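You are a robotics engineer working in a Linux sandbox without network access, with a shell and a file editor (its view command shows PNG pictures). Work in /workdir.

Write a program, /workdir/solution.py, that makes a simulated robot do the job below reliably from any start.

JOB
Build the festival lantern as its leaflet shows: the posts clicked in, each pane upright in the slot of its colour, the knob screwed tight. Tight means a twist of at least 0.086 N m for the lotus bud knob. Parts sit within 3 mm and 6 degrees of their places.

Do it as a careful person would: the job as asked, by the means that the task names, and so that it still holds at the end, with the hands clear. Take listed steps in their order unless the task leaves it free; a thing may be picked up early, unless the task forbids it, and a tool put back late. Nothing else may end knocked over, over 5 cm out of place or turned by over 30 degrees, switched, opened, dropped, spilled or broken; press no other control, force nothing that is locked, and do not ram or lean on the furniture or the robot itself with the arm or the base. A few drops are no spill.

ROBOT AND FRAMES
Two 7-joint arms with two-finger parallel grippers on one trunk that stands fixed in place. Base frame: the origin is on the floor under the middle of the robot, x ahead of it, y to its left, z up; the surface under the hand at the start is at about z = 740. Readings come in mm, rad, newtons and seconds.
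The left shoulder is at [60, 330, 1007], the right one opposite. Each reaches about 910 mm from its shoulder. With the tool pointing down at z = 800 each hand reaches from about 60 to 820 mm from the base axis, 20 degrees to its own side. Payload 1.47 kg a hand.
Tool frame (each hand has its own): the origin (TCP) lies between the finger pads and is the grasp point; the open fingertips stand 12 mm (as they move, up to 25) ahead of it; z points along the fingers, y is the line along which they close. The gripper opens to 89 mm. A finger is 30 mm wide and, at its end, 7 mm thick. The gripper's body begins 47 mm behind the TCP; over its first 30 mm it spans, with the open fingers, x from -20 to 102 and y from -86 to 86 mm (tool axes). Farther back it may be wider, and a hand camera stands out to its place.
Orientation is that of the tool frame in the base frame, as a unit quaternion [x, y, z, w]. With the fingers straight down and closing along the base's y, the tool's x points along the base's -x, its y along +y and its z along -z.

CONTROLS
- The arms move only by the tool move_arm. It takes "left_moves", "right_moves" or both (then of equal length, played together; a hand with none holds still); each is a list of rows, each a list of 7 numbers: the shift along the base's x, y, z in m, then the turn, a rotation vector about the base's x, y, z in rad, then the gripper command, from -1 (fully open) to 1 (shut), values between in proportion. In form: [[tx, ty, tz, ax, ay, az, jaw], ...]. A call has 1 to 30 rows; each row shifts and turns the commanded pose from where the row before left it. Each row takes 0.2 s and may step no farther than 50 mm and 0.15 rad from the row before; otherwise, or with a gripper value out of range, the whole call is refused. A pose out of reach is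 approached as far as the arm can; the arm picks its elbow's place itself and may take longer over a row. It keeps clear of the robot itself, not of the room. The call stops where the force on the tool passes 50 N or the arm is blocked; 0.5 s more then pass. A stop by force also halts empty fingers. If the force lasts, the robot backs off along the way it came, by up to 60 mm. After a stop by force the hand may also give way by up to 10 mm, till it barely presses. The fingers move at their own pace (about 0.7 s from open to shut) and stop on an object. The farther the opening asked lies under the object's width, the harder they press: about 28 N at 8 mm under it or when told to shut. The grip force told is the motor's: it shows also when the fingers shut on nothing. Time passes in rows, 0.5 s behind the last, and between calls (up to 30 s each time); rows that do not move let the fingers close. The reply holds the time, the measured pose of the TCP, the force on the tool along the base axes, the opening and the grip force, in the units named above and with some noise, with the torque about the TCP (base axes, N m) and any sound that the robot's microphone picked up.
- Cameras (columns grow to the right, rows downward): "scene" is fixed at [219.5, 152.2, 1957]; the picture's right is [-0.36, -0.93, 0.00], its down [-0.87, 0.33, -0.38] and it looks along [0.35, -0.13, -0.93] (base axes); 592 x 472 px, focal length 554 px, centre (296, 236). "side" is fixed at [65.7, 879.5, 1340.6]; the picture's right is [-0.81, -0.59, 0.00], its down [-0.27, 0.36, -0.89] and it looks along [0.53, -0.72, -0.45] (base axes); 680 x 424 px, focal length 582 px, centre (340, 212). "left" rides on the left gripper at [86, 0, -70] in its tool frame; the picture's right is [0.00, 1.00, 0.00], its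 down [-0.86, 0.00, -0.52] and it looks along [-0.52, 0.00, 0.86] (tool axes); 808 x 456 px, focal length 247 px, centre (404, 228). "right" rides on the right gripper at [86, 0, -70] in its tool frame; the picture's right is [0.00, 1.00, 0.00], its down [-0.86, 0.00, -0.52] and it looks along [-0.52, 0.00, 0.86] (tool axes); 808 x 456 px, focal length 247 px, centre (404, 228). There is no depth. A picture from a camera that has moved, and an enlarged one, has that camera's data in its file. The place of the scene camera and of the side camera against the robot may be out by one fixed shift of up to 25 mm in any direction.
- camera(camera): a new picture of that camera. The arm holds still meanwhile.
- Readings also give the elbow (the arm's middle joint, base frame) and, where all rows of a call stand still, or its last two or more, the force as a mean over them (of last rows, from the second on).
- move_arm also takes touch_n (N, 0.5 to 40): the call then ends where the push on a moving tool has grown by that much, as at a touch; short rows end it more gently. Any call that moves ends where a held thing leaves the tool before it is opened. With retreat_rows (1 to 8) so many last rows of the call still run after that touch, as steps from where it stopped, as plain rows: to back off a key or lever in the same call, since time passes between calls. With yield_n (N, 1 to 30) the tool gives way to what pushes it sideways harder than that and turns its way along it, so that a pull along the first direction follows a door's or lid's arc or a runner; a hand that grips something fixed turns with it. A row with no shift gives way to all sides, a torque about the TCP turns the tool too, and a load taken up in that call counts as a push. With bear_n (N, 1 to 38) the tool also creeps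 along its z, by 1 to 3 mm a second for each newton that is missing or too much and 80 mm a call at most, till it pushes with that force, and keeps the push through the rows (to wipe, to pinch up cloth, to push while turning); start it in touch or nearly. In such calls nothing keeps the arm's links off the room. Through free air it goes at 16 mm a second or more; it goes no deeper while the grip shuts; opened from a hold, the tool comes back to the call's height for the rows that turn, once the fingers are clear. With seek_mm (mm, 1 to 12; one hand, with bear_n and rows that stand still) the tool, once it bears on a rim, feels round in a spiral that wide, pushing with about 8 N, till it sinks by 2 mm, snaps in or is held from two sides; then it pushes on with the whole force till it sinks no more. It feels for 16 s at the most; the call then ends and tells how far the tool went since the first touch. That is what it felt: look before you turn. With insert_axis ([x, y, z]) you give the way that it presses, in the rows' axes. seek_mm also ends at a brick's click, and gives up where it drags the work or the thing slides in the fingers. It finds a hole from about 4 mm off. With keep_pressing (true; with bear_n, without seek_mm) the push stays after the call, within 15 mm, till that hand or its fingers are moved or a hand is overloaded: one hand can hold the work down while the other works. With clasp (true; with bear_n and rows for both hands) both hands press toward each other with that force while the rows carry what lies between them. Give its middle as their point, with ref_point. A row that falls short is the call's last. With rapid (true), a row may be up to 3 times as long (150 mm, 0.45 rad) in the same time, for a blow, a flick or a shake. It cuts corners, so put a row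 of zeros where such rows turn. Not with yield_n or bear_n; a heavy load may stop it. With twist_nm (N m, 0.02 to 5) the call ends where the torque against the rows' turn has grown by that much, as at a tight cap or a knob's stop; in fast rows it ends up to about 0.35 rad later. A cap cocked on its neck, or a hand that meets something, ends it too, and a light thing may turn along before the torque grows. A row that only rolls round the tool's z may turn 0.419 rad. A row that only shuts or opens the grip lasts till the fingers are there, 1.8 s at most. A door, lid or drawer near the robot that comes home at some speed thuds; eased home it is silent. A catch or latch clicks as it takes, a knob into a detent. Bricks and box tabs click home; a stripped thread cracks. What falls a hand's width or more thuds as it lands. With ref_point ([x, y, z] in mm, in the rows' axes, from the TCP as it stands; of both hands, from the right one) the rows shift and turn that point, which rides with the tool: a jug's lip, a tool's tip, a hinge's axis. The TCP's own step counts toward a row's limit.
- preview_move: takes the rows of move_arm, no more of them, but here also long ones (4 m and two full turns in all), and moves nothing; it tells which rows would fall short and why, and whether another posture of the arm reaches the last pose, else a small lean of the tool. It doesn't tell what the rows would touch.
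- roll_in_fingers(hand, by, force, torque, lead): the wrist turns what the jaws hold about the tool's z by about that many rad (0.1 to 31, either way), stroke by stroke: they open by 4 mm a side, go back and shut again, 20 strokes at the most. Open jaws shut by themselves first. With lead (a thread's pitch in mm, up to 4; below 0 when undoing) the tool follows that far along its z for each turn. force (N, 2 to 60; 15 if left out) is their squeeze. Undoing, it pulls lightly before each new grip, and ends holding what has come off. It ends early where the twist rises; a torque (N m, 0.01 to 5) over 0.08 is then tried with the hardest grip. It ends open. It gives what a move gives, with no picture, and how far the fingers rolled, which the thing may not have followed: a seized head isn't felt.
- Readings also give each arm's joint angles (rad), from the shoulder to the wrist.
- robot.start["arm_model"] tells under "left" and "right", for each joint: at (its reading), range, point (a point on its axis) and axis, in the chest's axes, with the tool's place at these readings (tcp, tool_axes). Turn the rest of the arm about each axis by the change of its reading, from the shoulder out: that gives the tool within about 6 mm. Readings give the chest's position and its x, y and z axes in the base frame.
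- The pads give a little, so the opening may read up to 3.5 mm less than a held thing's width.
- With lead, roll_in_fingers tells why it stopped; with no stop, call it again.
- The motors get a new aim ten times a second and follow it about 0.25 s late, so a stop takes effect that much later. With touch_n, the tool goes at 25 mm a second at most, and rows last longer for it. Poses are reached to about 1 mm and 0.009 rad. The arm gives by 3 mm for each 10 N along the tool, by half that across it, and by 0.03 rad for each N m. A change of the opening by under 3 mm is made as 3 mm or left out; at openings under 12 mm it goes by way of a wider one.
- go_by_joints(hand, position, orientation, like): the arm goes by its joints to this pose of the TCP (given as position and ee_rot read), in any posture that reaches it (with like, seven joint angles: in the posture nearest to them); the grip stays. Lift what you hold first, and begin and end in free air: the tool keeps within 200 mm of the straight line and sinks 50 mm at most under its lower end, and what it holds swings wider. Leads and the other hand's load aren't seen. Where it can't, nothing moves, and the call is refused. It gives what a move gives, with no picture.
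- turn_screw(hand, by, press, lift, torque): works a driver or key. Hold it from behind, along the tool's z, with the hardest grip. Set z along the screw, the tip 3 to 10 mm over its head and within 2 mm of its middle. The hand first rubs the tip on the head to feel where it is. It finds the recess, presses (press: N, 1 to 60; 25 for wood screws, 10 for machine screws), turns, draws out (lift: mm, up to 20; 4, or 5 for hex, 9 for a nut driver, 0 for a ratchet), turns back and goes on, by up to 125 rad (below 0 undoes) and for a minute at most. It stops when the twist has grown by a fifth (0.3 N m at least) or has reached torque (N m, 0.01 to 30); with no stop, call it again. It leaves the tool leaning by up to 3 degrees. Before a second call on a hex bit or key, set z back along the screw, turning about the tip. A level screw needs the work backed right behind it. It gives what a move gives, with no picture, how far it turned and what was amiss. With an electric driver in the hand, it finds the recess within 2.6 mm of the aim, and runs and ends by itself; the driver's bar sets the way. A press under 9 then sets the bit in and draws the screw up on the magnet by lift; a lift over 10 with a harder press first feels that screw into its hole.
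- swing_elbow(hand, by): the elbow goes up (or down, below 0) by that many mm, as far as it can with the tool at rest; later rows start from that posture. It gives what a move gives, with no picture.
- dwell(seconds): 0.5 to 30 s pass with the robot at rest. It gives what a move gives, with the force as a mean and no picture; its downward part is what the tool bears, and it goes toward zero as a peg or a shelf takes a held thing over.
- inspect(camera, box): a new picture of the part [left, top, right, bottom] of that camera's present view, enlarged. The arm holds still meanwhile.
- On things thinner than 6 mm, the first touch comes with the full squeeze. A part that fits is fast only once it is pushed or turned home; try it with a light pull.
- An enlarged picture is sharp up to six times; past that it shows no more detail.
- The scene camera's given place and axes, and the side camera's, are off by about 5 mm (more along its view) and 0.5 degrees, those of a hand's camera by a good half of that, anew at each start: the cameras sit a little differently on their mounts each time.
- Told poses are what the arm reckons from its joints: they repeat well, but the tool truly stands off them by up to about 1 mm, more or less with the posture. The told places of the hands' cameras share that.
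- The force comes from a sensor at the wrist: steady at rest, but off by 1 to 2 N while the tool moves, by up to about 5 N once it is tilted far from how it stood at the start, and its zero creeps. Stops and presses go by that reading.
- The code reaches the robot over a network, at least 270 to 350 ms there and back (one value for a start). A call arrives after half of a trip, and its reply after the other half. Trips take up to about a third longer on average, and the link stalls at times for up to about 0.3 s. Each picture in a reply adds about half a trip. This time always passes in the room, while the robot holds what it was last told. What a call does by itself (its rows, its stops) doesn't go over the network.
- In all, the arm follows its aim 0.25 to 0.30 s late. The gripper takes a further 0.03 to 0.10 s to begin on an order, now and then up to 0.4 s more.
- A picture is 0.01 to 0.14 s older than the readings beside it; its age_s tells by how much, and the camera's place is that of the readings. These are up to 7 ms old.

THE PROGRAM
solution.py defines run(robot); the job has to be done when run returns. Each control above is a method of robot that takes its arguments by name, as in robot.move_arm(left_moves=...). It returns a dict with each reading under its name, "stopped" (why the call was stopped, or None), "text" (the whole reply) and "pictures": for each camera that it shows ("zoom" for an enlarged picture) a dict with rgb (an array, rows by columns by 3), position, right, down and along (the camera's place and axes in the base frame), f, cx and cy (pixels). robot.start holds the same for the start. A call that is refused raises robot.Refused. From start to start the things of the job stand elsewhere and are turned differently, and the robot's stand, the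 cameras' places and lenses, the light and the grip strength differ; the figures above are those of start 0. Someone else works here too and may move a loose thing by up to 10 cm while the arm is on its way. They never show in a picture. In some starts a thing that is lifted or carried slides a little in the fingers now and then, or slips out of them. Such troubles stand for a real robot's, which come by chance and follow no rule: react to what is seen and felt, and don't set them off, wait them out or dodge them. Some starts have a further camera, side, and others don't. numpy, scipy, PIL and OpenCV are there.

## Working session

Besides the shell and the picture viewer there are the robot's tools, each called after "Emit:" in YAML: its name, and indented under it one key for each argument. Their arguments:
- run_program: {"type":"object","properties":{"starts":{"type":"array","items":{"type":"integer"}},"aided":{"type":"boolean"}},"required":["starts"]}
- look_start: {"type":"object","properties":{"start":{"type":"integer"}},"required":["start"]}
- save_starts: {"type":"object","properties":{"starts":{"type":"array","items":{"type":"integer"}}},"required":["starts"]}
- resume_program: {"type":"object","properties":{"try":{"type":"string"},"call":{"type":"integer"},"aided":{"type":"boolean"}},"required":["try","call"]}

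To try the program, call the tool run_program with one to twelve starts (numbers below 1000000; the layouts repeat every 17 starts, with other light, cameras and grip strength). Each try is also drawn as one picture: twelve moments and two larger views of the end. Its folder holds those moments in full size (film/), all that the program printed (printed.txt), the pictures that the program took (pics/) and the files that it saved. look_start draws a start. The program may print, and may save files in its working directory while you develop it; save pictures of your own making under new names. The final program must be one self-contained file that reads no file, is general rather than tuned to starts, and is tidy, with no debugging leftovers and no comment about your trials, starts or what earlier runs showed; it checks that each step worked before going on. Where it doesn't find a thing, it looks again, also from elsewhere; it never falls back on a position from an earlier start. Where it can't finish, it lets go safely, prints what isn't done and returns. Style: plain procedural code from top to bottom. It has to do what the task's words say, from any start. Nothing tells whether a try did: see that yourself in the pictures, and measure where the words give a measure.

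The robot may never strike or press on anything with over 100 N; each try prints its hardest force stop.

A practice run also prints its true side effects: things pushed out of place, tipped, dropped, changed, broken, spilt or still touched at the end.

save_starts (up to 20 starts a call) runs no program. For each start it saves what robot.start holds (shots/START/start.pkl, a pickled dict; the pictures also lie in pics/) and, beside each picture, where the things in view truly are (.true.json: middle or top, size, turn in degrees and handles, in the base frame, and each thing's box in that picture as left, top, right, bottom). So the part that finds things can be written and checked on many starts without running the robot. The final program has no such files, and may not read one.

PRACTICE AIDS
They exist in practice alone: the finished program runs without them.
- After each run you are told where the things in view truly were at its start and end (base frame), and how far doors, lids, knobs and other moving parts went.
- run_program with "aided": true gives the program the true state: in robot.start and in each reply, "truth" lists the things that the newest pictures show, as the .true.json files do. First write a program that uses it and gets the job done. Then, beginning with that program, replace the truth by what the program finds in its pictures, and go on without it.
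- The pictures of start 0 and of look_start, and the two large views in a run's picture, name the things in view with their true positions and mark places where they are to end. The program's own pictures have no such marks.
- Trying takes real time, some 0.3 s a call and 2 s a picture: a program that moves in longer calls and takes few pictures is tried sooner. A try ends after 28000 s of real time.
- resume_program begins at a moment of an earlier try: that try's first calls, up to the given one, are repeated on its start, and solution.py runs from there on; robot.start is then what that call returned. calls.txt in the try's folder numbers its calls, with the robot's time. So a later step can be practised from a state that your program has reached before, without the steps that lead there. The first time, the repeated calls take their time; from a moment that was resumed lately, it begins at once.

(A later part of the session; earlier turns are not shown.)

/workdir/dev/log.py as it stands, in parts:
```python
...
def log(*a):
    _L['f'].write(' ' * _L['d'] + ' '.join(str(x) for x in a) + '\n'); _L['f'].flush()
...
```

```bash
cd /workdir && cat src/40_vision.py src/50_find.py
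```

```text
# ---------------------------------------------------------------- pictures

def camera_pose(picture):
    axes = np.array([picture["right"], picture["down"], picture["along"]], float).T
    return vec(*picture["position"]), Rotation.from_matrix(axes).as_matrix()


def make_view(camera, picture):
    """A picture with its camera's data, colour-balanced on the table's wood."""
    view = {"camera": camera, "told": camera_pose(picture), "error": ORIGIN, "f": picture["f"],
            "centre": vec(picture["cx"], picture["cy"]) - 0.5, "maps": {},
            "rgb": np.asarray(picture["rgb"], np.float32), **robot_in_view(camera)}
    if camera not in STATE["gains"]:
        table = grid(range(260, 1000, 12), range(-620, 620, 12), [TABLE])
        table = table[in_sight(view, table, [])]
        if len(table) > 50:
            wood = np.median(sample(view["rgb"], project(view, table)), axis=0)
            STATE["gains"][camera] = (vec(130, 98, 66) / wood).astype(np.float32)
    view["rgb"] = view["rgb"] * STATE["gains"].get(camera, 1)
    return view


def robot_in_view(camera):
    """The grippers as boxes and the arms as balls, for telling what they hide from a camera."""
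    grippers, balls = {}, np.zeros((0, 4))
    for hand in HANDS:
        boxes = hand_boxes(STATE[hand + "_width"])
        if hand == camera:
            boxes = boxes[:9]
        else:
            middles, radii = arm_balls(hand, np.array([STATE[hand + "_joint angles"]]))
            balls = np.r_[balls, np.c_[middles[0], radii + 10]]
        planes = [np.r_[np.c_[-LEVEL, low], np.c_[LEVEL, -high]] for low, high in boxes]
        grippers[hand] = np.array(planes), tool_pose(hand)
    return {"grippers": grippers, "balls": balls}


def eye_of(view):
    return compose(compose(view["told"], STATE["mounts"][view["camera"]]), view["error"])


def project(view, points):
    seen = carry(invert(eye_of(view)), points)
    return view["centre"] + view["f"] * seen[..., :2] / np.maximum(seen[..., 2:], 1)


def pixel_size(view, points):
    return np.maximum(carry(invert(eye_of(view)), points)[..., 2], 1) / view["f"]


def sample(image, pixels):
    """The image's values at any array of pixels; zero outside it."""
    flat = pixels.reshape(-1, 2).astype(np.float32)
    rows = np.resize(flat, (len(flat) // 1000 + 1, 1000, 2))
    values = cv2.remap(image, rows, None, cv2.INTER_LINEAR).reshape(-1, *image.shape[2:])
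    return values[:len(flat)].reshape(pixels.shape[:-1] + image.shape[2:])


def photo(camera, points=None):
    """A new view; with points, enlarged to the part that holds them. None if they are not in it."""
    if points is None:
        return make_view(camera, STATE["robot"].camera(camera=camera)["pictures"][camera])
    lens = lens_of(camera)
    size = vec(*lens["rgb"].shape[1::-1])
    pixels = project(lens, points)
    low, high = np.clip(pixels.min(0), 0, size), np.clip(pixels.max(0), 0, size)
    if (high - low).min() < 4:
        return None
    half = np.maximum((high - low) / 2 + 3, size / 12)
    box = np.r_[np.maximum((low + high) / 2 - half, 0), np.minimum((low + high) / 2 + half, size)]
    reply = STATE["robot"].inspect(camera=camera, box=[int(edge) for edge in box])
    return make_view(camera, reply["pictures"]["zoom"])


def lens_of(camera):
    """A camera's first view, moved to where the camera and the arms are now."""
    first = STATE["first views"][camera]
    if camera in HANDS:
        first = lens_at(first, tool_pose(camera))
    return dict(first, **robot_in_view(camera))


def lens_at(view, tool):
    """A hand's view as it would be with the tool at another pose."""
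    planes, pose = view["grippers"][view["camera"]]
    return dict(view, told=compose(tool, compose(invert(pose), view["told"])),
                grippers={**view["grippers"], view["camera"]: (planes, tool)})


def room_round(things, margin):
    """Points that enclose the things with a margin."""
    skin = skin_of(things)
    return (skin[thinned(len(skin), 300), None] + margin * np.r_[LEVEL, -LEVEL]).reshape(-1, 3)


# ---------------------------------------------------------------- what a camera can see

def behind(solids, pose, points, eye):
    """Which points are hidden from the eye by convex solids that stand at the pose."""
    points, eye = carry(invert(pose), points), carry(invert(pose), eye)
    at_point = (solids[..., :3] @ points.T + solids[..., 3:] + 0.3).astype(np.float32)
    at_eye = (solids[..., :3] @ eye + solids[..., 3] + 0.3).astype(np.float32)[..., None]
    crossing = at_point / (at_point - at_eye + 1e-6)
    enters = np.where(at_point > 0, np.where(at_eye > 0, 2, crossing), 0).max(1)
    leaves = np.where(at_eye > 0, crossing, 1).min(1)
    return (enters < leaves).any(0)


def passes_balls(balls, points, eye):
    """For each ball (middle, radius) and each point: whether the line of sight meets the ball."""
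    rays, middles = points - eye, balls[:, :3] - eye
    lengths, along = (rays * rays).sum(1), middles @ rays.T
    share = np.clip(along / lengths, 0, 1)
    gaps = (middles * middles).sum(1)[:, None] - 2 * share * along + share ** 2 * lengths
    return gaps < balls[:, 3:] ** 2


def in_picture(view, points):
    pixels = project(view, points)
    inside = ((pixels > 4) & (pixels < vec(*view["rgb"].shape[1::-1]) - 5)).all(1)
    return inside & (pixel_size(view, points) * view["f"] > 25)


def in_sight(view, points, things):
    """Which points lie in the picture and are hidden neither by the things nor by the robot."""
    eye = eye_of(view)[0]
    seen = in_picture(view, points) & ~passes_balls(view["balls"], points, eye).any(0)
    blocks = [(planes, tool, tool[0], 190) for planes, tool in view["grippers"].values()]
    blocks += [(thing["shape"]["solids"], thing["pose"], middle_of(thing), thing["shape"]["radius"])
               for thing in things]
    balls = np.reshape([[*middle, radius] for _, _, middle, radius in blocks], (-1, 4))
    for (solids, pose, _, _), near in zip(blocks, passes_balls(balls, points, eye)):
        near &= seen
        if near.any():
            seen[near] = ~behind(solids, pose, points[near], eye)
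    return seen


def with_others(view, things):
    """The things and all else that may hide them."""
    return things if view.get("alone") else things + known_things(things)


def outline(thing, eye):
    """Points with directions on the thing's edges and, as the eye sees them, its round sides."""
    shape, eye = thing["shape"], carry(invert(thing["pose"]), eye)
    middles, radius, slope = shape["rods"][:, :3], shape["rods"][:, 3], shape["rods"][:, 4]
    to_eye = eye - middles
    cosine = (radius + slope * to_eye[:, 2]) / np.maximum(norm(to_eye[:, :2]), 1e-6)
    edges = [shape["edges"]]
    for side in (-1, 1):
        angle = np.arctan2(to_eye[:, 1], to_eye[:, 0]) + side * np.arccos(np.clip(cosine, -1, 1))
        outward = np.c_[np.cos(angle), np.sin(angle), 0 * angle]
        edges.append(np.c_[middles + radius[:, None] * outward,
                           unit(slope[:, None] * outward + UP)][np.abs(cosine) < 0.9])
    edges = np.vstack(edges)
    return carry(thing["pose"], edges[:, :3]), edges[:, 3:] @ thing["pose"][1].T


def edges_in_sight(view, things, most):
    """Edge points that the view shows, with the normals of the planes through them and the eye."""
    eye = eye_of(view)[0]
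    points, directions = map(np.vstack, zip(*[outline(thing, eye) for thing in things]))
    normals = np.cross(directions, unit(points - eye))
    keep = np.flatnonzero((norm(normals) > 0.25) & in_picture(view, points))
    keep = keep[thinned(len(keep), 2 * most)]
    keep = keep[in_sight(view, points[keep], with_others(view, things))]
    keep = keep[thinned(len(keep), most)]
    return points[keep], unit(normals[keep])


def dots_in_sight(view, things, most):
    """Points of the things' skins that the view shows, with their colours' numbers."""
    rows, total = [], sum(len(thing["shape"]["dots"]) for thing in things)
    for thing in things:
        dots = thing["shape"]["dots"]
        dots = dots[:4 * most * len(dots) // total + 1]
        points, normals = carry(thing["pose"], dots[:, :3]), dots[:, 3:6] @ thing["pose"][1].T
        colours = dots[:, 6].copy()
        if thing["colour"]:
            colours[:] = COLOUR_NAMES.index(thing["colour"])
        facing = (normals * unit(eye_of(view)[0] - points)).sum(1) > 0.15
        rows.append(np.c_[points, colours][facing])
    rows = np.vstack(rows)
    rows = rows[in_sight(view, rows[:, :3], with_others(view, things))]
    rows = rows[thinned(len(rows), most)]
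    return rows[:, :3], rows[:, 3].astype(int)


def across_edges(view, normals):
    """The direction in the picture across each edge."""
    return unit((normals @ eye_of(view)[1])[:, :2])


# ---------------------------------------------------------------- colours and edges

def chroma(rgb):
    logs = np.log(rgb + 12)
    return logs[..., :2] - logs[..., 1:]


def colour_distance(tints, name):
    if name == "dyed":
        return np.min([colour_distance(tints, colour) for colour in PANE_ORDER], axis=0)
    dull, strong = np.reshape(COLOURS[name], (2, 2)).astype(np.float32)
    share = np.clip((tints - dull) @ (strong - dull) / norm(strong - dull) ** 2, 0, 1)
    return norm(tints - dull - share[..., None] * (strong - dull))


def likeness(tints, name):
    """From 0 to 1, how much these tints are of this colour rather than of the table's."""
    own, wood = (1 / (1 + (colour_distance(tints, n) / 0.12) ** 2) for n in (name, "wood"))
    if name == "wood":
        return own
    foreign = np.clip(1 - 2.5 * wood, 0, 1)
    return 0.8 * own ** 2 / (own ** 2 + wood ** 2 + 0.05) + 0.2 * foreign


def shrunk(image, factor):
    small = cv2.resize(image, None, fx=1 / factor, fy=1 / factor, interpolation=cv2.INTER_AREA)
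    return cv2.GaussianBlur(small, (0, 0), 0.6)


def scaled_map(view, name, shrink):
    """A colour's likeness, or the edges' doubled directions, in the view shrunk by a factor."""
    maps = view["maps"]
    if (name, shrink) not in maps and name == "edges":
        logs = np.log(shrunk(view["rgb"], shrink) + 25)
        across, down = cv2.Sobel(logs, -1, 1, 0) / 8, cv2.Sobel(logs, -1, 0, 1) / 8
        field = np.dstack([(across ** 2 - down ** 2).sum(2), (2 * across * down).sum(2)])
        maps[name, shrink] = cv2.GaussianBlur(field / (norm(field)[..., None] + 0.004), (0, 0), 0.5)
    elif (name, shrink) not in maps:
        first = 2 if shrink > 3 else 1
        if (name, -first) not in maps:
            maps[name, -first] = likeness(chroma(shrunk(view["rgb"], first)), name)
        maps[name, shrink] = shrunk(maps[name, -first].astype(np.float32), shrink / first)
    return maps[name, shrink]


def sample_map(view, name, shrink, pixels):
    return sample(scaled_map(view, name, shrink), (pixels + 0.5) / shrink - 0.5)


def edge_offsets(view, points, normals, reach):
    """How far, in mm across each edge, the picture shows it from its place; and if it does."""
    if "smooth" not in view["maps"]:
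        view["maps"]["smooth"] = np.log(cv2.GaussianBlur(view["rgb"], (0, 0), 0.8) + 25)
    pixels, across = project(view, points), across_edges(view, normals)
    size = pixel_size(view, points) * norm((normals @ eye_of(view)[1])[:, :2])
    width = np.maximum(reach / size, 1.2)
    steps = np.linspace(-2, 2, 33)
    line = pixels[:, None] + (width[:, None] * steps)[..., None] * across[:, None]
    slope = 0
    for aside in (-1.5, 0, 1.5):
        here = line + aside * (across[:, ::-1] * (1, -1))[:, None]
        half = (np.maximum(width / 8, 0.8)[:, None] * across)[:, None]
        slope = slope + (sample(view["maps"]["smooth"], here + half)
                         - sample(view["maps"]["smooth"], here - half)) / 3
    slope = norm(slope)
    before, middle, after = slope[:, :-2], slope[:, 1:-1], slope[:, 2:]
    peaks = (middle > before) & (middle >= after) & (middle > 0.03)
    merit = peaks * np.minimum(middle, 0.3) * np.exp(-steps[1:-1] ** 2)
    best = np.arange(len(points)), merit.argmax(1)
    fine = 0.5 * (before - after)[best] / np.minimum((before - 2 * middle + after)[best], -1e-6)
    return (steps[1:-1][best[1]] + np.clip(fine, -1, 1) / 8) * width * size, peaks[best]


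def evidence(things, views):
    """The shares of the things' edges and colours that the views bear out; the edges' count."""
    found, alike = [np.zeros(0)], [np.zeros(0)]
    for view in views:
        points, normals = edges_in_sight(view, things, 400)
        dots, colours = dots_in_sight(view, things, 200)
        if len(points) < 8 or not len(dots):
            continue
        offsets, seen = edge_offsets(view, points, normals, 1.0)
        found.append(seen & (np.abs(offsets) < 0.45 + 0.5 * pixel_size(view, points)))
        tints = chroma(sample(view["rgb"], project(view, dots)))
        alike += [likeness(tints[colours == c], COLOUR_NAMES[c]) for c in set(colours)]
    found, alike = np.concatenate(found), np.concatenate(alike)
    return (found.mean(), alike.mean(), len(found)) if len(found) else (0.0, 0.0, 0)


# ---------------------------------------------------------------- fitting shapes to pictures

def pivot_of(thing):
    """What a thing turns about: the finger pads, its foot in a holder, or else its middle."""
    if thing["host"] in HANDS:
        return carry(tool_pose(thing["host"]), vec(0, 0, 12))
    return thing["pose"][0] if thing["host"] else middle_of(thing)


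def surround(view, things, margin):
    """Points that the view shows just outside the things' outline."""
    skin, eye = skin_of(things), eye_of(view)
    seen = carry(invert(eye), skin[thinned(len(skin), 400)])
    depth = max(seen[:, 2].mean(), 1)
    flat = seen[:, :2] / np.maximum(seen[:, 2:], 1) * depth
    around = ring_of(1, 0, 24)[:, :2]
    farthest = flat[(around @ flat.T).argmax(1)] + margin * around
    farthest = np.r_[farthest, (farthest + np.roll(farthest, 1, 0)) / 2]
    return carry(eye, np.c_[farthest, np.full(48, depth)])


def sweep(thing, view, shifts, turns, step, most_dots, most_edges=0):
    """Scores the thing at each shift and each turn about its pivot."""
    start, pivot = thing["pose"], pivot_of(thing)
    members = family(thing) if step > 1.2 else firm_family(thing)
    shrink = max(1, int(step / pixel_size(view, middle_of(thing))))
    scores = np.zeros((len(turns), len(shifts)))
    for row, rotation in zip(scores, turns):
        set_pose(thing, pivoted(start, turn(rotation), pivot))
        dots, colours = dots_in_sight(view, members, most_dots)
        for colour in set(colours):
            pixels = project(view, dots[colours == colour] + shifts[:, None])
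            row += sample_map(view, COLOUR_NAMES[colour], shrink, pixels).sum(1) / (len(dots) + 5)
        if thing["host"] is None:
            pixels = project(view, surround(view, members, 3 + step) + shifts[:, None])
            row += 0.4 * (sample_map(view, "wood", shrink, pixels).mean(1) - 1)
        if most_edges:
            points, normals = edges_in_sight(view, members, most_edges)
            x, y = across_edges(view, normals).T
            field = sample_map(view, "edges", shrink, project(view, points + shifts[:, None]))
            row += (field * np.c_[x * x - y * y, 2 * x * y]).sum((1, 2)) / (len(points) + 10)
    set_pose(thing, start)
    return scores


def search(thing, views, reach, swing):
    """Moves a thing to its best place within the reach and swing, and gives the score.

    A resting thing moves in the table's plane, a held one in that of the finger pads."""
    radius, fold, axes = thing["shape"]["radius"], thing["shape"]["fold"], LEVEL
    if thing["host"] in HANDS:
        axes = tool_pose(thing["host"])[1][:, [2, 0, 1]]
    elif is_upright(thing["pose"]):
        swing = min(swing, math.pi / fold) if fold else 0.0
    finest = max(1.0, 0.7 * pixel_size(views[0], middle_of(thing)))
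    while True:
        step = max(reach / 11, swing * radius / 28, finest)
        shifts = grid(span(reach, step), span(reach, step), [0]) @ axes.T
        turns = np.outer(span(swing, 2 * step / radius), axes[:, 2])
        scores = np.mean([sweep(thing, view, shifts, turns, step, 150, 250) for view in views], 0)
        row, column = np.unravel_index(scores.argmax(), scores.shape)
        set_pose(thing, shifted(pivoted(thing["pose"], turn(turns[row]), pivot_of(thing)),
                                shifts[column]))
        if step <= finest:
            return scores.max()
        reach, swing = min(reach, 2 * step), min(swing, 4 * step / radius)


def freedom(shifts, turns, axes=LEVEL):
    """How far something may be off: mm along and degrees about these axes, as a weight matrix."""
    weights = np.zeros((6, 6))
    weights[:3, :3] = axes / np.square(shifts) @ axes.T
    weights[3:, 3:] = axes / np.square(np.multiply(turns, DEG)) @ axes.T
    return weights


def fit(views, free, reaches=(2.5, 1.5, 1.0, 0.7, 0.7)):
    """Fits things to the edges in the views by robust least squares.

    free lists (thing, pivot, freedom); each thing's riders go with it. Each view may be a little
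    off as well, the first hand's least. Gives the covariance of the things' poses."""
    weights = [weight for _, _, weight in free]
    for view in views:
        shift, angle = (0.8, 0.15) if view["camera"] in HANDS else (2.0, 0.1)
        if view["camera"] == views[0]["camera"] in HANDS:
            shift, angle = 0.1, 0.03
        weights.append(freedom([shift] * 3, [angle] * 3))
        view["error"] = ORIGIN
    prior = np.zeros((6 * len(weights), 6 * len(weights)))
    for k, weight in enumerate(weights):
        prior[6 * k:6 * k + 6, 6 * k:6 * k + 6] = weight
    pivots = [carry(invert(thing["pose"]), pivot) for thing, pivot, _ in free]
    moved = np.zeros(len(prior))
    for reach in reaches:
        matrix, pull = prior.copy(), -prior @ moved
        for (v, view), (k, (thing, _, _)) in itertools.product(enumerate(views), enumerate(free)):
            points, normals = edges_in_sight(view, firm_family(thing), 500)
            if len(points) < 8:
                continue
            offsets, seen = edge_offsets(view, points, normals, reach)
            eye, size = eye_of(view), pixel_size(view, points)
            rows = np.zeros((len(points), len(weights), 6))
            rows[:, k] = np.c_[normals, np.cross(points - carry(thing["pose"], pivots[k]), normals)]
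            rows[:, len(free) + v] = -np.c_[normals @ eye[1],
                                            np.cross(points - eye[0], normals) @ eye[1]]
            rows = rows.reshape(len(points), -1)
            trust = seen / (1 + (offsets / np.maximum(0.5 * reach, 0.5 * size)) ** 2)
            trust *= min(0.5, 60 / len(points)) / (0.2 ** 2 + (0.4 * size) ** 2)
            matrix += rows.T * trust @ rows
            pull += rows.T @ (trust * offsets)
        step = np.linalg.solve(matrix, pull)
        moved += step
        changes = [(change[:3], turn(change[3:])) for change in step.reshape(-1, 6)]
        for (thing, _, _), pivot, (shift, rotation) in zip(free, pivots, changes):
            pose = pivoted(thing["pose"], rotation, carry(thing["pose"], pivot))
            set_pose(thing, shifted(pose, shift))
        for view, change in zip(views, changes[len(free):]):
            view["error"] = compose(view["error"], change)
    return np.linalg.inv(matrix)[:6 * len(free), :6 * len(free)]


def resting(thing, reach=6.0):
    """A thing that is free only to shift and turn on what it stands on, as fit takes it."""
    yaw = 0.01 if is_upright(thing["pose"]) and not thing["shape"]["fold"] else 8
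    return thing, middle_of(thing), freedom([reach, reach, 0.3], [0.08, 0.08, yaw])


# ---------------------------------------------------------------- finding things

def lying(height, tilt):
    """A pose on the table with z nearly along x."""
    return vec(0, 0, TABLE + height), turn(vec(0, math.pi / 2 + tilt * DEG, 0))


def resting_poses(kind):
    """The ways in which a thing may rest on the table."""
    standing = vec(0, 0, TABLE), LEVEL
    return {"knob": [lying(12, -3.8), standing], "post": [lying(6, 0)],
            "lamp": [standing, lying(15, 0)], "drum": [standing, lying(27, 0)],
            "pane": [(vec(0, 0, TABLE + 2.5), lying(0, 0)[1] @ spin(math.pi / 2))],
            }.get(kind, [standing])


def place_middle(thing, pose, spot):
    """Puts the thing at the pose, shifted till its middle is over the spot."""
    middle = carry(pose, thing["shape"]["middle"])
    set_pose(thing, shifted(pose, vec(spot[0] - middle[0], spot[1] - middle[1], 0)))


def at_rest(thing, pose):
    """The nearest pose to this one in which the thing rests on the table."""
    rest = max(resting_poses(thing["kind"]), key=lambda rest: -abs(rest[1][2, 2] - pose[1][2, 2]))
    up = pose[1][2]
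    if is_upright(rest):
        level = UP
    elif thing["shape"]["fold"]:
        level = np.sign(up[1]) * vec(0, 1, 0)
    else:
        level = unit(up * (1, 1, 0)) * math.sqrt(1 - rest[1][2, 2] ** 2) + rest[1][2, 2] * UP
    return vec(*pose[0][:2], rest[0][2]), pose[1] @ align(level, up)


def unexplained(view, things):
    """The view with the arms, the known things and all beyond the table painted over as wood."""
    table = project(view, grid(range(210, 1091, 20), range(-670, 671, 20), [TABLE]))
    bare = np.zeros(view["rgb"].shape[:2], np.uint8)
    cv2.fillConvexPoly(bare, cv2.convexHull(table.clip(-9999, 9999).astype(np.int32)), 1)
    around = unit(grid(*[(-1, -0.4, 0.4, 1)] * 3))
    for cloud in ([skin_of([thing]) for thing in known_things(things)]
                  + [ball[:3] + ball[3] * around for ball in view["balls"]]):
        cloud = cloud[pixel_size(view, cloud) * view["f"] > 25]
        if len(cloud):
            hull = cv2.convexHull(project(view, cloud).round().astype(np.int32))
            cv2.fillConvexPoly(bare, hull, 0)
            cv2.polylines(bare, [hull], True, 0, 3)
    rgb = np.where(bare[..., None], view["rgb"], np.float32([130, 98, 66]))
    return dict(view, rgb=rgb, maps={}, grippers={}, balls=np.zeros((0, 4)), alone=True)


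def candidates(thing, view, pose, near, reach):
    """Poses like this one, within reach of a spot, at which the view has the thing's colours."""
    shape = thing["shape"]
    step = float(np.clip(shape["radius"] / 9, 5, 20))
    spots = grid(np.arange(220, 1080, step), np.arange(-670, 670, step), [TABLE])
    spots = spots[(norm(spots[:, :2] - near[:2]) < reach) & in_picture(view, spots)]
    if not len(spots):
        return []
    centre = spots[norm(spots - spots.mean(0)).argmin()]
    place_middle(thing, pose, centre)
    pose, middle = thing["pose"], middle_of(thing)
    rough = sweep(thing, view, spots - centre, [0 * UP], step, 30)[0]
    spots = spots[np.argsort(-rough)[:1500]]
    fold = shape["fold"] if is_upright(pose) else 1
    yaws = span(math.pi / fold, max(2 * step / shape["radius"], 0.2))[1:] if fold else [0.0]
    if thing["kind"] == "leaflet":
        yaws = span(0.8, 0.1)
    scores = sweep(thing, view, spots - centre, np.outer(yaws, UP), step / 2, 100)
    best, poses = scores.max(0), []
    while len(poses) < 3 and best.max() > max(0.12, 0.6 * scores.max()):
        k = best.argmax()
        poses.append(shifted(pivoted(pose, spin(yaws[scores[:, k].argmax()]), middle),
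                             spots[k] - centre))
        best[norm(spots - spots[k]) < 0.8 * shape["radius"]] = 0
    return poses


def borne_out(things, views):
    edges, colours, count = evidence(things, views)
    return count >= 20 and edges > 0.45 and colours > 0.25 and edges + colours > 0.95


def settle_on(thing, view, poses, reach, swing):
    """Fits a resting thing from the best of these poses; keeps that if the view bears it out."""
    members, start, scored = family(thing), thing["pose"], []
    for pose in poses:
        set_pose(thing, at_rest(thing, pose))
        scored.append((search(thing, [view], reach, swing), thing["pose"]))
    set_pose(thing, max(scored, key=lambda pair: pair[0])[1])
    fit([view], [resting(thing)])
    if not borne_out(members, [view]):
        set_pose(thing, start)
        return False
    for member in members:
        member["lost"] = False
    return True


def find(thing, view, near=ORIGIN[0], reach=2000.0):
    """Looks for a thing on all the table that the view shows, then closely at likely spots."""
    start, rests, scored = thing["pose"], resting_poses(thing["kind"]), []
    blank = unexplained(view, family(thing))
    for rest in rests:
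        for pose in candidates(thing, blank, rest, near, reach):
            set_pose(thing, pose)
            scored.append((search(thing, [view], thing["shape"]["radius"] / 3, 0.2),
                           thing["pose"]))
    for score, pose in sorted(scored, key=lambda pair: -pair[0])[:3]:
        set_pose(thing, pose)
        spot = middle_of(thing)
        close = photo(view["camera"], room_round(family(thing), 20)) if score > 0.3 else None
        poses, small = [pose], len(rests) > 1
        for rest in rests if small else []:
            place_middle(thing, rest, spot)
            poses.append(thing["pose"])
        if close and settle_on(thing, close, poses, 12 if small else 6, math.pi if small else 0.1):
            return True
    set_pose(thing, start)
    return False


def sort_colours(patches, views):
    """Gives each patch of points one of the panes' six colours."""
    costs = np.zeros((len(patches), 6))
    for row, points in zip(costs, patches):
        rgb = [sample(view["rgb"], project(view, points[in_sight(view, points, known_things())]))
               for view in views]
        tints = chroma(np.vstack(rgb))
        if len(tints):
            row += [np.percentile(colour_distance(tints, colour), 35) for colour in PANE_ORDER]
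    return [PANE_ORDER[k] for k in linear_sum_assignment(costs)[1]]
```

```bash
cd /workdir && cat dev/log.py dev/x3.py dev/ed.py; cat /tmp/an.py; ls runs
```

```text
# ======== dev tail: logging, overlays, checkpoints
import pickle, zlib, base64, time as _time, traceback, os
np.set_printoptions(suppress=True, precision=1, linewidth=200)
_L = {'f': None, 'd': 0, 'n': 0, 'pic': 0, 'truth': {}, 'brings': 0, 'skip': 0}
CHECKPOINT = globals().get('CHECKPOINT')
def log(*a):
    _L['f'].write(' ' * _L['d'] + ' '.join(str(x) for x in a) + '\n'); _L['f'].flush()
def _nm(x):
    if isinstance(x, dict):
        if 'name' in x: return x['name']
        if 'camera' in x: return 'view:' + x['camera']
        if 'tilt' in x: return f"grip{x['tilt']}/{x['width']}"
        if 'host' in x: return f"@{x['host']}"
        return '{}'
    if isinstance(x, tuple) and len(x) == 2 and isinstance(x[1], np.ndarray) and x[1].shape == (3, 3): return str(x[0])
    if isinstance(x, (list, tuple)): return '[' + ' '.join(_nm(y) for y in x[:6]) + ']'
    if isinstance(x, float): return f'{x:.2f}'
    if callable(x): return x.__name__
    return str(x)[:40]
class Logged:
    def __init__(s, r): s.r = r; s.start = r.start; s.Refused = r.Refused
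    def __getattr__(s, name):
        def call(**k):
            try: rep = getattr(s.r, name)(**k)
            except s.r.Refused as e:
                log('REFUSED', name, e); raise
            _L['n'] += 1
            for t in rep.get('truth') or []: _L['truth'][t['name'] + (str(np.round(np.array(t['centre'][:2]) / 25)) if 'post' in t['name'] else '')] = t
            if name in ('camera', 'inspect'):
                STATE['truth'] = rep.get('truth'); return rep
            h = k.get('hand') or ('left' if 'left_moves' in k else 'right')
            opt = {a: b for a, b in k.items() if not a.endswith('_moves') and a not in ('hand', 'like', 'position', 'orientation')}
            extra = [l for l in rep['text'].split('\n') if not l.startswith(('left_', 'right_', 'time', 'chest', 'truth', 'left joints', 'right joints'))]
            log(f"#{_L['n']} t{rep['time']:.0f} {name if name != 'move_arm' else ''} {h[0]}{len(k.get(h + '_moves', []))}", opt or '', np.array(rep[h + '_position']), 'F', np.array(rep[h + '_contact_force']), 'T', (np.array(rep[h + '_torque']) * 1000).round().astype(int), 'w', rep[h + '_width'], rep[h + '_grasp_force'], rep['stopped'] or '', ' | '.join(extra)[:700])
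            return rep
        return call
def _trace(name):
    f = globals()[name]
    def g(*a, **k):
        log('>', name, *[_nm(x) for x in a]); _L['d'] += 1; t0 = _time.process_time()
        try: r = f(*a, **k)
        finally: _L['d'] -= 1
        dt = _time.process_time() - t0
        log('<', name, _nm(r), f'({dt:.0f}s)' if dt > 2 else ''); return r
    g.__name__ = name; globals()[name] = g
def _overlay(view, things):
    im = np.clip(view['rgb'][:, :, ::-1], 0, 255).astype(np.uint8).copy()
    P, n = edges_in_sight(view, things, 500)
    for q in project(view, P): cv2.circle(im, tuple((q * 8).round().astype(int).tolist()), 6, (255, 255, 0), -1, cv2.LINE_AA, 3)
    return im
def _pose(t):
    p, a = t['pose']; return f"{t['name']} {p} yaw {heading(a[:, 0]) / DEG:.1f} z {a[:2, 2] / DEG}"
_fit = fit
_photo = photo
def photo(*a):
    v = _photo(*a)
    if v: v['call'] = _L['n']
    return v
def _snap(views, extra):
    st = {k: v for k, v in STATE.items() if k not in ('robot', 'first views', 'truth')}
    th = {n: {k: v for k, v in t.items() if k != 'shape'} for n, t in THINGS.items()}
    vs = [{k: x for k, x in v.items() if k not in ('rgb', 'maps')} for v in views]
    with open('snaps.bin', 'ab') as f: pickle.dump((_L['pic'] + 1, zlib.compress(pickle.dumps((st, th, vs, extra)))), f)
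def fit(views, free, *a, **k):
    if _L.get('mute'): return _fit(views, free, *a, **k)
    _snap(views, ([(t['name'], p, w) for t, p, w in free], a))
    before = [t['pose'] for t, _, _ in free]; r = _fit(views, free, *a, **k); ids = []
    for v in views:
        _L['pic'] += 1; ids.append(_L['pic'])
        if v['camera'] in HANDS or _L.get('all'):
            im = _overlay(v, [m for t, _, _ in free for m in family(t)]); cv2.putText(im, f"{_L['pic']} {v['camera']} #{_L['n']}", (5, 20), 0, .7, (0, 255, 255), 2)
            cv2.imwrite(f"f{_L['pic']:04d}.jpg", im, [1, 88])
    for (t, _, _), b in list(zip(free, before))[:2]:
        e = evidence([t], views)
        log('fit', ids, views[0]['camera'], _pose(t), 'moved', t['pose'][0] - b[0], f'{norm(turn_of(t["pose"][1] @ b[1].T)) / DEG:.1f}deg ev {e[0]:.2f} {e[1]:.2f} {e[2]}')
    return r
_sight = sight_base
def sight_base(c):
    _L['mute'] = 1; r = _sight(c); _L['mute'] = 0
    for v, seen, w in r: log('sight', c, _pose({'name': 'base', 'pose': compose(v['told'], seen)}))
    return r
_solve = solve_mounts
def solve_mounts(s):
    r = _solve(s); log('solved', _pose(THINGS['base']))
    for v, seen, w in s: log('  resid', v['camera'], _pose({'name': '', 'pose': compose(compose(v['told'], STATE['mounts'][v['camera']]), seen)}))
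    return r
def _save(tag):
    st = {k: v for k, v in STATE.items() if k not in ('robot', 'first views', 'truth')}
    st['first views'] = {c: dict(v, rgb=np.zeros(v['rgb'].shape, np.uint8), maps={}) for c, v in STATE['first views'].items()}
    th = {n: {k: v for k, v in t.items() if k != 'shape'} for n, t in THINGS.items()}
    open(f"ck{_L['n']}.bin", 'wb').write(zlib.compress(pickle.dumps((st, th, _L['n'], _L['brings'])), 9)); log('CHECKPOINT', _L['n'], tag)
def _step(name):
    f = globals()[name]
    def g(*a, **k):
        if _L['d']: return f(*a, **k)
        if _L['brings'] < _L['skip']:
            _L['brings'] += 1; return True
        _save(name + ' ' + ' '.join(_nm(x) for x in a[:1])); _L['brings'] += 1
        if _L['brings'] > globals().get('STOP_AFTER', 99): raise SystemExit
        t0 = STATE['time']; n0 = _L['n']; r = f(*a, **k)
        print(name if name != 'bring' else '', *[_nm(x) for x in a[:1]], 'ok' if r else 'FAILED', f"#{n0}-{_L['n']} {STATE['time'] - t0:.0f}s", end='; '); return r
    globals()[name] = g
for _n in 'survey find_lost calibrate read_colours bring slide_base stand_knob plan_move plan_slide take grasp look_at find_again find travel put look_at_joint watch insert enter straighten put_back lower press screw release fit_seated find_seated let_go knob_gap look_over_panes'.split() + globals().get('MORE', []):
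    if _n in globals(): _trace(_n)
for _n in ('survey', 'look_over_panes', 'bring', 'slide_base', 'stand_knob', 'straighten'): _step(_n)
_run = run; _stock = take_stock
def take_stock(robot):
    if not CHECKPOINT: return _stock(robot)
    st, th, n, b = pickle.loads(zlib.decompress(base64.b64decode(CHECKPOINT)))
    draw_shapes(); STATE.update(st); STATE['robot'] = robot; _L['n'] = n; _L['skip'] = b
    for name, t in th.items(): THINGS[name] = dict({'stations': []}, **t, shape=SHAPES[t['kind']])
    globals()['go_by_joints'] = lambda *a, _g=go_by_joints: _L['brings'] < b or _g(*a)
def run(robot):
    _L['f'] = open('log.txt', 'w'); t0 = _time.process_time()
    try: _run(Logged(robot))
    except SystemExit: pass
    except Exception: print(traceback.format_exc()[-900:]); log(traceback.format_exc())
    for t in THINGS.values(): log('END', _pose(t), t['host'], t['lost'], t['colour'])
    for c, m in STATE['mounts'].items(): log('mount', c, m[0], turn_of(m[1]) / DEG)
    print(f"cpu {_time.process_time() - t0:.0f}s calls {_L['n']} time {STATE['time']:.0f}")
def meas(pane,h,st):
    pane['host']='base'; v=photo(h,room_round([pane],10)); find_lean(pane,[v]); _fit([v],[in_holder(pane)])
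    y=tool_pose(h)[1][:,1]; top=carry(pane['pose'],115*UP); foot=pane['pose'][0]
    t=min((t for t in STATE.get('truth') or [] if 'pane' in t['name']),key=lambda t:norm(np.array(t['centre'][:2])-foot[:2]))
    return (top-tool_pose(h)[0])@y,(top-foot)@y,(foot-seat_pose(st)[0])@y,t['tilt']
def fm(m): return '[tt %.1f lean %.1f foot %.1f T%d]'%m
def steady(p,h): pass
def build():
    survey()
    pane=min(of_kind('pane'),key=lambda p:p['pose'][0][0])
    slot=min(SLOTS,key=lambda s:norm(compose(THINGS['base']['pose'],s)[0]-shoulder('right')))
    st=make_station('base',slot,13.0,148,40); _L['d']+=1; g=np.random.default_rng(int(pane['pose'][0][0]))
    _,h,grip,a,b=plan_move(pane,[st]); take(pane,h,grip,a); put(pane,st,b); park(other_hand(h)); pane.update(host='base',station=st)
    home=tool_pose(h); y=home[1][:,1]; c=0.0; seat=compose(invert(seat_pose(st)),home); pane['host']='base'
    for k in range(100):
        o=g.uniform(-1.2,1.2); sg=np.sign(o); ln=g.choice([0,0.7]); z=g.choice([-0.3,0.9]); w=g.choice([9,10.5,12.3]); cs=g.choice([0,1.5])
        if k: set_opening(h,0)
        foot=home[0]-113*UP
        goal=shifted(pivoted(home,align(UP,unit(UP+ln*sg*DEG*y)),foot),y*(c+o)+z*UP)
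        go(h,shifted(goal,1.5*UP)); go(h,goal); stand_still(h,2); f=force_on(h); e=(tool_pose(h)[0]-goal[0])@y
        STATE['opening'][h]=w; a=STATE['aim'][h]; play(h,[a,a,a]+[shifted(a,y*sg*cs*t) for t in (.33,.66,1,1,1)]); f=f-force_on(h)
        STATE['opening'][h]=17; stand_still(h,6); m=meas(pane,h,st)
        log('RES',round(o+e,2),ln*sg,z,w,cs*sg,round(f@y,2),round(f[2],2),round(m[1]+.9,1),m[3],round(c,2))
        c+=0.15*np.clip(f@y,-2,2)
def sub(f,a,b,n=1):
    f='/workdir/src/'+[x for x in __import__('os').listdir('/workdir/src') if x.startswith(f)][0] if '/' not in f else f
    s=open(f).read(); assert a in s,(f,a); assert n!=1 or s.count(a)==1,('many',f,a); open(f,'w').write(s.replace(a,b))
def func(f,name,text):
    """replace a top-level def"""
    import re
    f='/workdir/src/'+[x for x in __import__('os').listdir('/workdir/src') if x.startswith(f)][0]
    s=open(f).read(); m=re.search(r'^def '+name+r'\(.*?(?=^\S(?<![)\]}])|\Z)',s[:],re.S|re.M)
    i=s.index('\ndef '+name+'(')+1; j=re.compile(r'\n\n\n(?=\S|\Z)').search(s,i).end()
    open(f,'w').write(s[:i]+(text.strip('\n')+'\n\n\n' if text.strip() else '')+s[j:])
import numpy as np,glob,sys
D=[]
for f in sorted(glob.glob(f'runs/{sys.argv[1]}_start*/log.txt')):
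    d=np.array([[float(x) for x in l.split()[1:]] for l in open(f) if l.strip().startswith('RES')])
    if len(d): D.append(d); print(f,len(d),'ok',(abs(d[:,7])<4.2).mean().round(2),'c',d[::20,9])
D=np.vstack(D); ok=abs(D[:,7])<4.2
print('hist',np.histogram(D[:,7],np.arange(-9,10))[0])
for name,v in (('lean',abs(D[:,1])),('z',D[:,2]),('w',D[:,3]),('cs',abs(D[:,4])),('|o|',(abs(D[:,0])/.4).round()),('|F|',(abs(D[:,5])/.4).round().clip(0,5)),('Fz',(D[:,6]/.7).round().clip(0,4))):
    print(name,[(float(u),int((v==u).sum()),float(ok[v==u].mean().round(2))) for u in np.unique(v)])
002_start1
003_start1
004_start1
005_start1
006_start0
006_start1
006_start2
006_start3
006_start4
006_start5
006_start6
006_start7
006_start8
007_start6
008_start6
009_start6
010_start6
011_start6
012_start6
013_start6
014_start6
015_start0
015_start12
016_start0
017_start0
017_start10
017_start12
017_start7
018_start0
018_start2
018_start7
019_start2
020_start2
020_start7
021_start2
021_start7
022_start2
022_start4
022_start7
```

```bash
cd /workdir && cat > /tmp/an2.py <<'E'
import numpy as np,glob
np.set_printoptions(suppress=True,linewidth=200,precision=2)
for f in sorted(glob.glob('runs/022_start*/log.txt')):
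    d=np.array([[float(x) for x in l.split()[1:]] for l in open(f) if l.strip().startswith('RES')])
    print(f)
    for lo,hi in ((-9,-2),(-2,-1.2),(-1.2,-.6),(-.6,-.2),(-.2,.2),(.2,.6),(.6,1.2),(1.2,2),(2,9)):
        m=(d[:,5]>=lo)&(d[:,5]<hi)
        print('  F',lo,hi,' '.join(f"{x[7]:.0f}{'*' if x[6]>1.5 else ''}" for x in d[m][np.argsort(d[m][:,7])]))
E
python3 /tmp/an2.py; grep -n "RES" runs/022_start7/log.txt | sed -n '20,24p'; grep -B12 -m1 "RES" runs/022_start7/log.txt | cut -c1-170
```

```text
runs/022_start2/log.txt
  F -9 -2 -8 -4 4 4 5* 5* 6 8* 8* 8 11
  F -2 -1.2 -8* -7* -6 -4* -3 0 1 1* 2 2 4* 6 6* 6 8* 10
  F -1.2 -0.6 -9 -5 -5* -2* -2 1* 3 4* 5* 8
  F -0.6 -0.2 -12 -10* -5 -4* -2 0* 0 3* 6 8 8
  F -0.2 0.2 -13 -11* -8* -6 -6 -6 -6 -6* -5 -5 -5 -2* -2* -1 -0 0* 1 3 4 7 7* 8 8
  F 0.2 0.6 -12* -10 -8* -6 -5* -4 -3 -2 0 1 2* 3*
  F 0.6 1.2 -7* -6 -5 -4* -3 7*
  F 1.2 2 -9 -8 -5* -4 -4 -4* -2* 2 4*
  F 2 9 -9 -8
runs/022_start4/log.txt
  F -9 -2 3* 4 4* 4 10 10 11*
  F -2 -1.2 1 1* 2 3 3* 3* 4 5 8* 10* 11
  F -1.2 -0.6 -6 -4* -2 -1* -0* 1 1* 3 3* 4 8* 9 10
  F -0.6 -0.2 -6* -6 -5 -4 0* 0* 1 3 4* 4* 5* 7 8
  F -0.2 0.2 -8 -7* -6 -6 -6 -5* -5 -5 -5 -5 -5 -4 -1 -0* -0 -0 -0 0 2 2* 3* 3 3 7
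  F 0.2 0.6 -8* -6 -5 -5* -4 -4 0* 0 1 2 7
  F 0.6 1.2 -5 -1 0 1* 3* 4 6 7
  F 1.2 2 -9 -8 -7 -7 -1 -0* 0 6
  F 2 9 -10* -9 -7 -2* -1
runs/022_start7/log.txt
  F -9 -2 
  F -2 -1.2 
  F -1.2 -0.6 
  F -0.6 -0.2 -10 10 17 17 17 17 18
  F -0.2 0.2 -12 -12 -12 -12 -10 -10 -10 -2 -0 0 0 1 1 1 1 1 2 2 3 3 12 13 13 14 14 14 14 14 14 14 14 14 14 14 14 14 15 15 15 15 15 15 15 15 15 15 16 16 16 16 16 16 16 16 16 16 16 16 16 16 16 16 16 16 16 16 16 17 17 17 17 17 17 17 17 17 17 17 17 18 18
  F 0.2 0.6 3 13 14 14 16 16 16 16 16 16 17 17
  F 0.6 1.2 
  F 1.2 2 
  F 2 9 
295: RES 0.2 0.7 0.9 12.3 1.5 0.02 0.0 14.4 7 0.08
302: RES 0.71 0.0 -0.3 12.3 1.5 -0.29 -2.3 16.6 7 0.08
309: RES 0.33 0.0 -0.3 10.5 1.5 0.27 0.0 15.7 7 0.04
316: RES 0.46 0.0 0.9 10.5 0.0 -0.02 0.0 16.7 7 0.08
323: RES -0.99 -0.0 0.9 9.0 -0.0 0.02 -0.1 15.7 7 0.08
   fit [25, 26, 27] right base [610.6  42.3 739.4] yaw -17.9 z [-0. -0.] moved [ 0.3  0.7 -0.6] 0.1deg ev 0.86 0.70 1200
  < look_at_joint True 
  > insert pane 1 @base 0.00
   #51 t132  r4 {'touch_n': 5} [542.5  29.6 900.4] F [-0.2  0.3  0.6] T [ 50 -10  10] w 0.0 19.9 stopped in row 4 (right hand): the force on the tool changed by as much a
  < insert False 
 < put False 
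 #52 t137  l22  [ 419.3  700.1 1040.3] F [ 0.1 -0.1  0.3] T [10 10 10] w 88.8 0.1  
 #53 t138  r1  [543.2  28.  901.6] F [-0.2 -0.3 -0.8] T [ 30 -20  10] w 0.0 21.0 stopped in row 1 (right hand): the held thing left the tool; the commanded pose is now th
 #54 t140  r1  [544.2  28.6 901.5] F [-0.2 -0.3 -0.9] T [ 40 -30  20] w 0.0 20.8  
 #55 t141  r2  [543.9  28.9 901.7] F [-0.2 -0.1 -0.8] T [  0 -40  10] w 0.0 21.2  
 #56 t144  r8  [543.8  29.  901.7] F [-0.3 -0.1 -0.9] T [ 10 -50  10] w 10.1 0.0  
 #57 t146  r6  [543.9  28.9 901.7] F [-0.2 -0.1 -0.7] T [ 20 -40  10] w 16.8 0.1  
 RES 0.15 0.7 0.9 9.0 0.0 0.1 0.1 -0.2 0 0.0
```

```bash
cd /workdir && cat > /tmp/an2.py <<'E'
import numpy as np,glob
np.set_printoptions(suppress=True,linewidth=200,precision=2)
D=np.vstack([np.array([[float(x) for x in l.split()[1:]] for l in open(f) if l.strip().startswith('RES')]) for f in ('runs/022_start2/log.txt','runs/022_start4/log.txt')])
ok=abs(D[:,7])<4.2
for name,v in (('lean',abs(D[:,1])),('z',D[:,2]),('w',D[:,3]),('cs',abs(D[:,4])),('|o|',(abs(D[:,0])/.4).round()),('|F|',(abs(D[:,5])/.4).round().clip(0,5)),('Fz',(D[:,6]/1).round().clip(0,4))):
    print(name,[(float(u),int((v==u).sum()),float(ok[v==u].mean().round(2))) for u in np.unique(v)])
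for w in (9,10.5,12.3):
  for ln in (0,.7):
    for z in (-.3,.9):
        m=(D[:,3]==w)&(abs(D[:,1])==ln)&(D[:,2]==z); s=np.sign(D[m,0])
        print(w,ln,z,ok[m].mean().round(2),np.sort(D[m,7]*s).round().astype(int))
print(np.c_[D[:,7],D[:,8]][np.argsort(abs(D[:,7]))][::8].T)
E
python3 /tmp/an2.py
```

```text
lean [(0.0, 97, 0.55), (0.7, 103, 0.37)]
z [(-0.3, 96, 0.45), (0.9, 104, 0.46)]
w [(9.0, 56, 0.46), (10.5, 74, 0.54), (12.3, 70, 0.36)]
cs [(0.0, 104, 0.41), (1.5, 96, 0.5)]
|o| [(0.0, 32, 0.5), (1.0, 59, 0.42), (2.0, 64, 0.45), (3.0, 38, 0.5), (4.0, 7, 0.29)]
|F| [(0.0, 47, 0.4), (1.0, 47, 0.49), (2.0, 31, 0.55), (3.0, 25, 0.52), (4.0, 17, 0.47), (5.0, 33, 0.33)]
Fz [(-0.0, 102, 0.43), (1.0, 25, 0.32), (2.0, 24, 0.58), (3.0, 24, 0.62), (4.0, 25, 0.4)]
9 0 -0.3 0.45 [-5 -4 -3  0  0  4  4  5  7 10 11]
9 0 0.9 0.64 [-5 -5 -3 -1  0  0  0  0  1  4  4  5  5  6]
9 0.7 -0.3 0.36 [-10 -10  -3   2   3   3   4   4   5   5   8   8  12  12]
9 0.7 0.9 0.41 [-6 -6 -5 -5 -2 -2 -2 -2  0  2  2  6  8  8  8  9 10]
10.5 0 -0.3 0.81 [-7 -4 -3 -3 -3 -2 -2 -2  0  0  0  2  2  3  3  4  4  4  5  5  8]
10.5 0 0.9 0.56 [-8 -7 -6 -2  0  0  0  0  0  0  1  1  3  5  5 10]
10.5 0.7 -0.3 0.2 [-8 -7 -5  3  4  4  4  5  5  6  8  8  8  8  9]
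10.5 0.7 0.9 0.5 [-6 -6 -4 -3 -3 -1  0  0  1  2  3  3  3  4  6  6  6  7  8  9 10 13]
12.3 0 -0.3 0.6 [-7 -7 -5 -4 -2 -1 -1  0  1  1  1  4  7  8  8]
12.3 0 0.9 0.2 [-9 -8 -4 -2  1  1  4  4  5  5  6  6  6  7  8  9 10 10 11 11]
12.3 0.7 -0.3 0.2 [-8 -7 -1  0  1  4  4  5  5  5  6  6  6  6  7  7  7  8  8  8]
12.3 0.7 0.9 0.53 [-9 -6 -4 -4 -4 -2 -1  1  1  3  4  5  6  6  6]
[[-0.   0.2  0.4  1.  -1.2  1.5  2.  -2.7  3.   3.5 -3.8  4.   4.4  4.9  5.1 -5.3 -5.6 -6.1  6.5  7.2 -7.5  7.8  8.1 -9.3 10.5]
 [ 0.   0.   0.   0.   0.   0.   2.   0.   1.   2.   2.   1.   2.   5.   2.   4.   4.   4.   4.   3.   1.   4.   5.   6.   5. ]]
```

```bash
cd /workdir && grep -l "left the tool" runs/*/log.txt; for r in 018_start0 018_start7 021_start7 022_start7 017_start10 012_start6; do echo == $r; grep -B3 "left the tool" runs/$r/log.txt | cut -c1-200 | sed 's/ T \[[^]]*\]//' | head -12; done
```

```text
runs/015_start0/log.txt
runs/022_start7/log.txt
== 018_start0
== 018_start7
== 021_start7
== 022_start7
  < insert False 
 < put False 
 #52 t137  l22  [ 419.3  700.1 1040.3] F [ 0.1 -0.1  0.3] w 88.8 0.1  
 #53 t138  r1  [543.2  28.  901.6] F [-0.2 -0.3 -0.8] w 0.0 21.0 stopped in row 1 (right hand): the held thing left the tool; the commanded pose is now the measured one stopped in row 
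--
 #420 t686  r8  [544.8  28.8 900.5] F [-0.4 -0.3  1.7] w 10.1 0.0  
 #421 t688  r6  [545.2  28.9 900.3] F [ 0.2 -0.6  2.1] w 16.8 0.3  
 RES 0.9 0.7 -0.3 9.0 0.0 0.46 -2.2 14.0 7 0.14
 #423 t690  r1  [545.3  28.8 900. ] F [ 0.1 -1.   1.7] w 0.0 21.0 stopped in row 1 (right hand): the held thing left the tool; the commanded pose is now the measured one stopped in row
== 017_start10
== 012_start6
```

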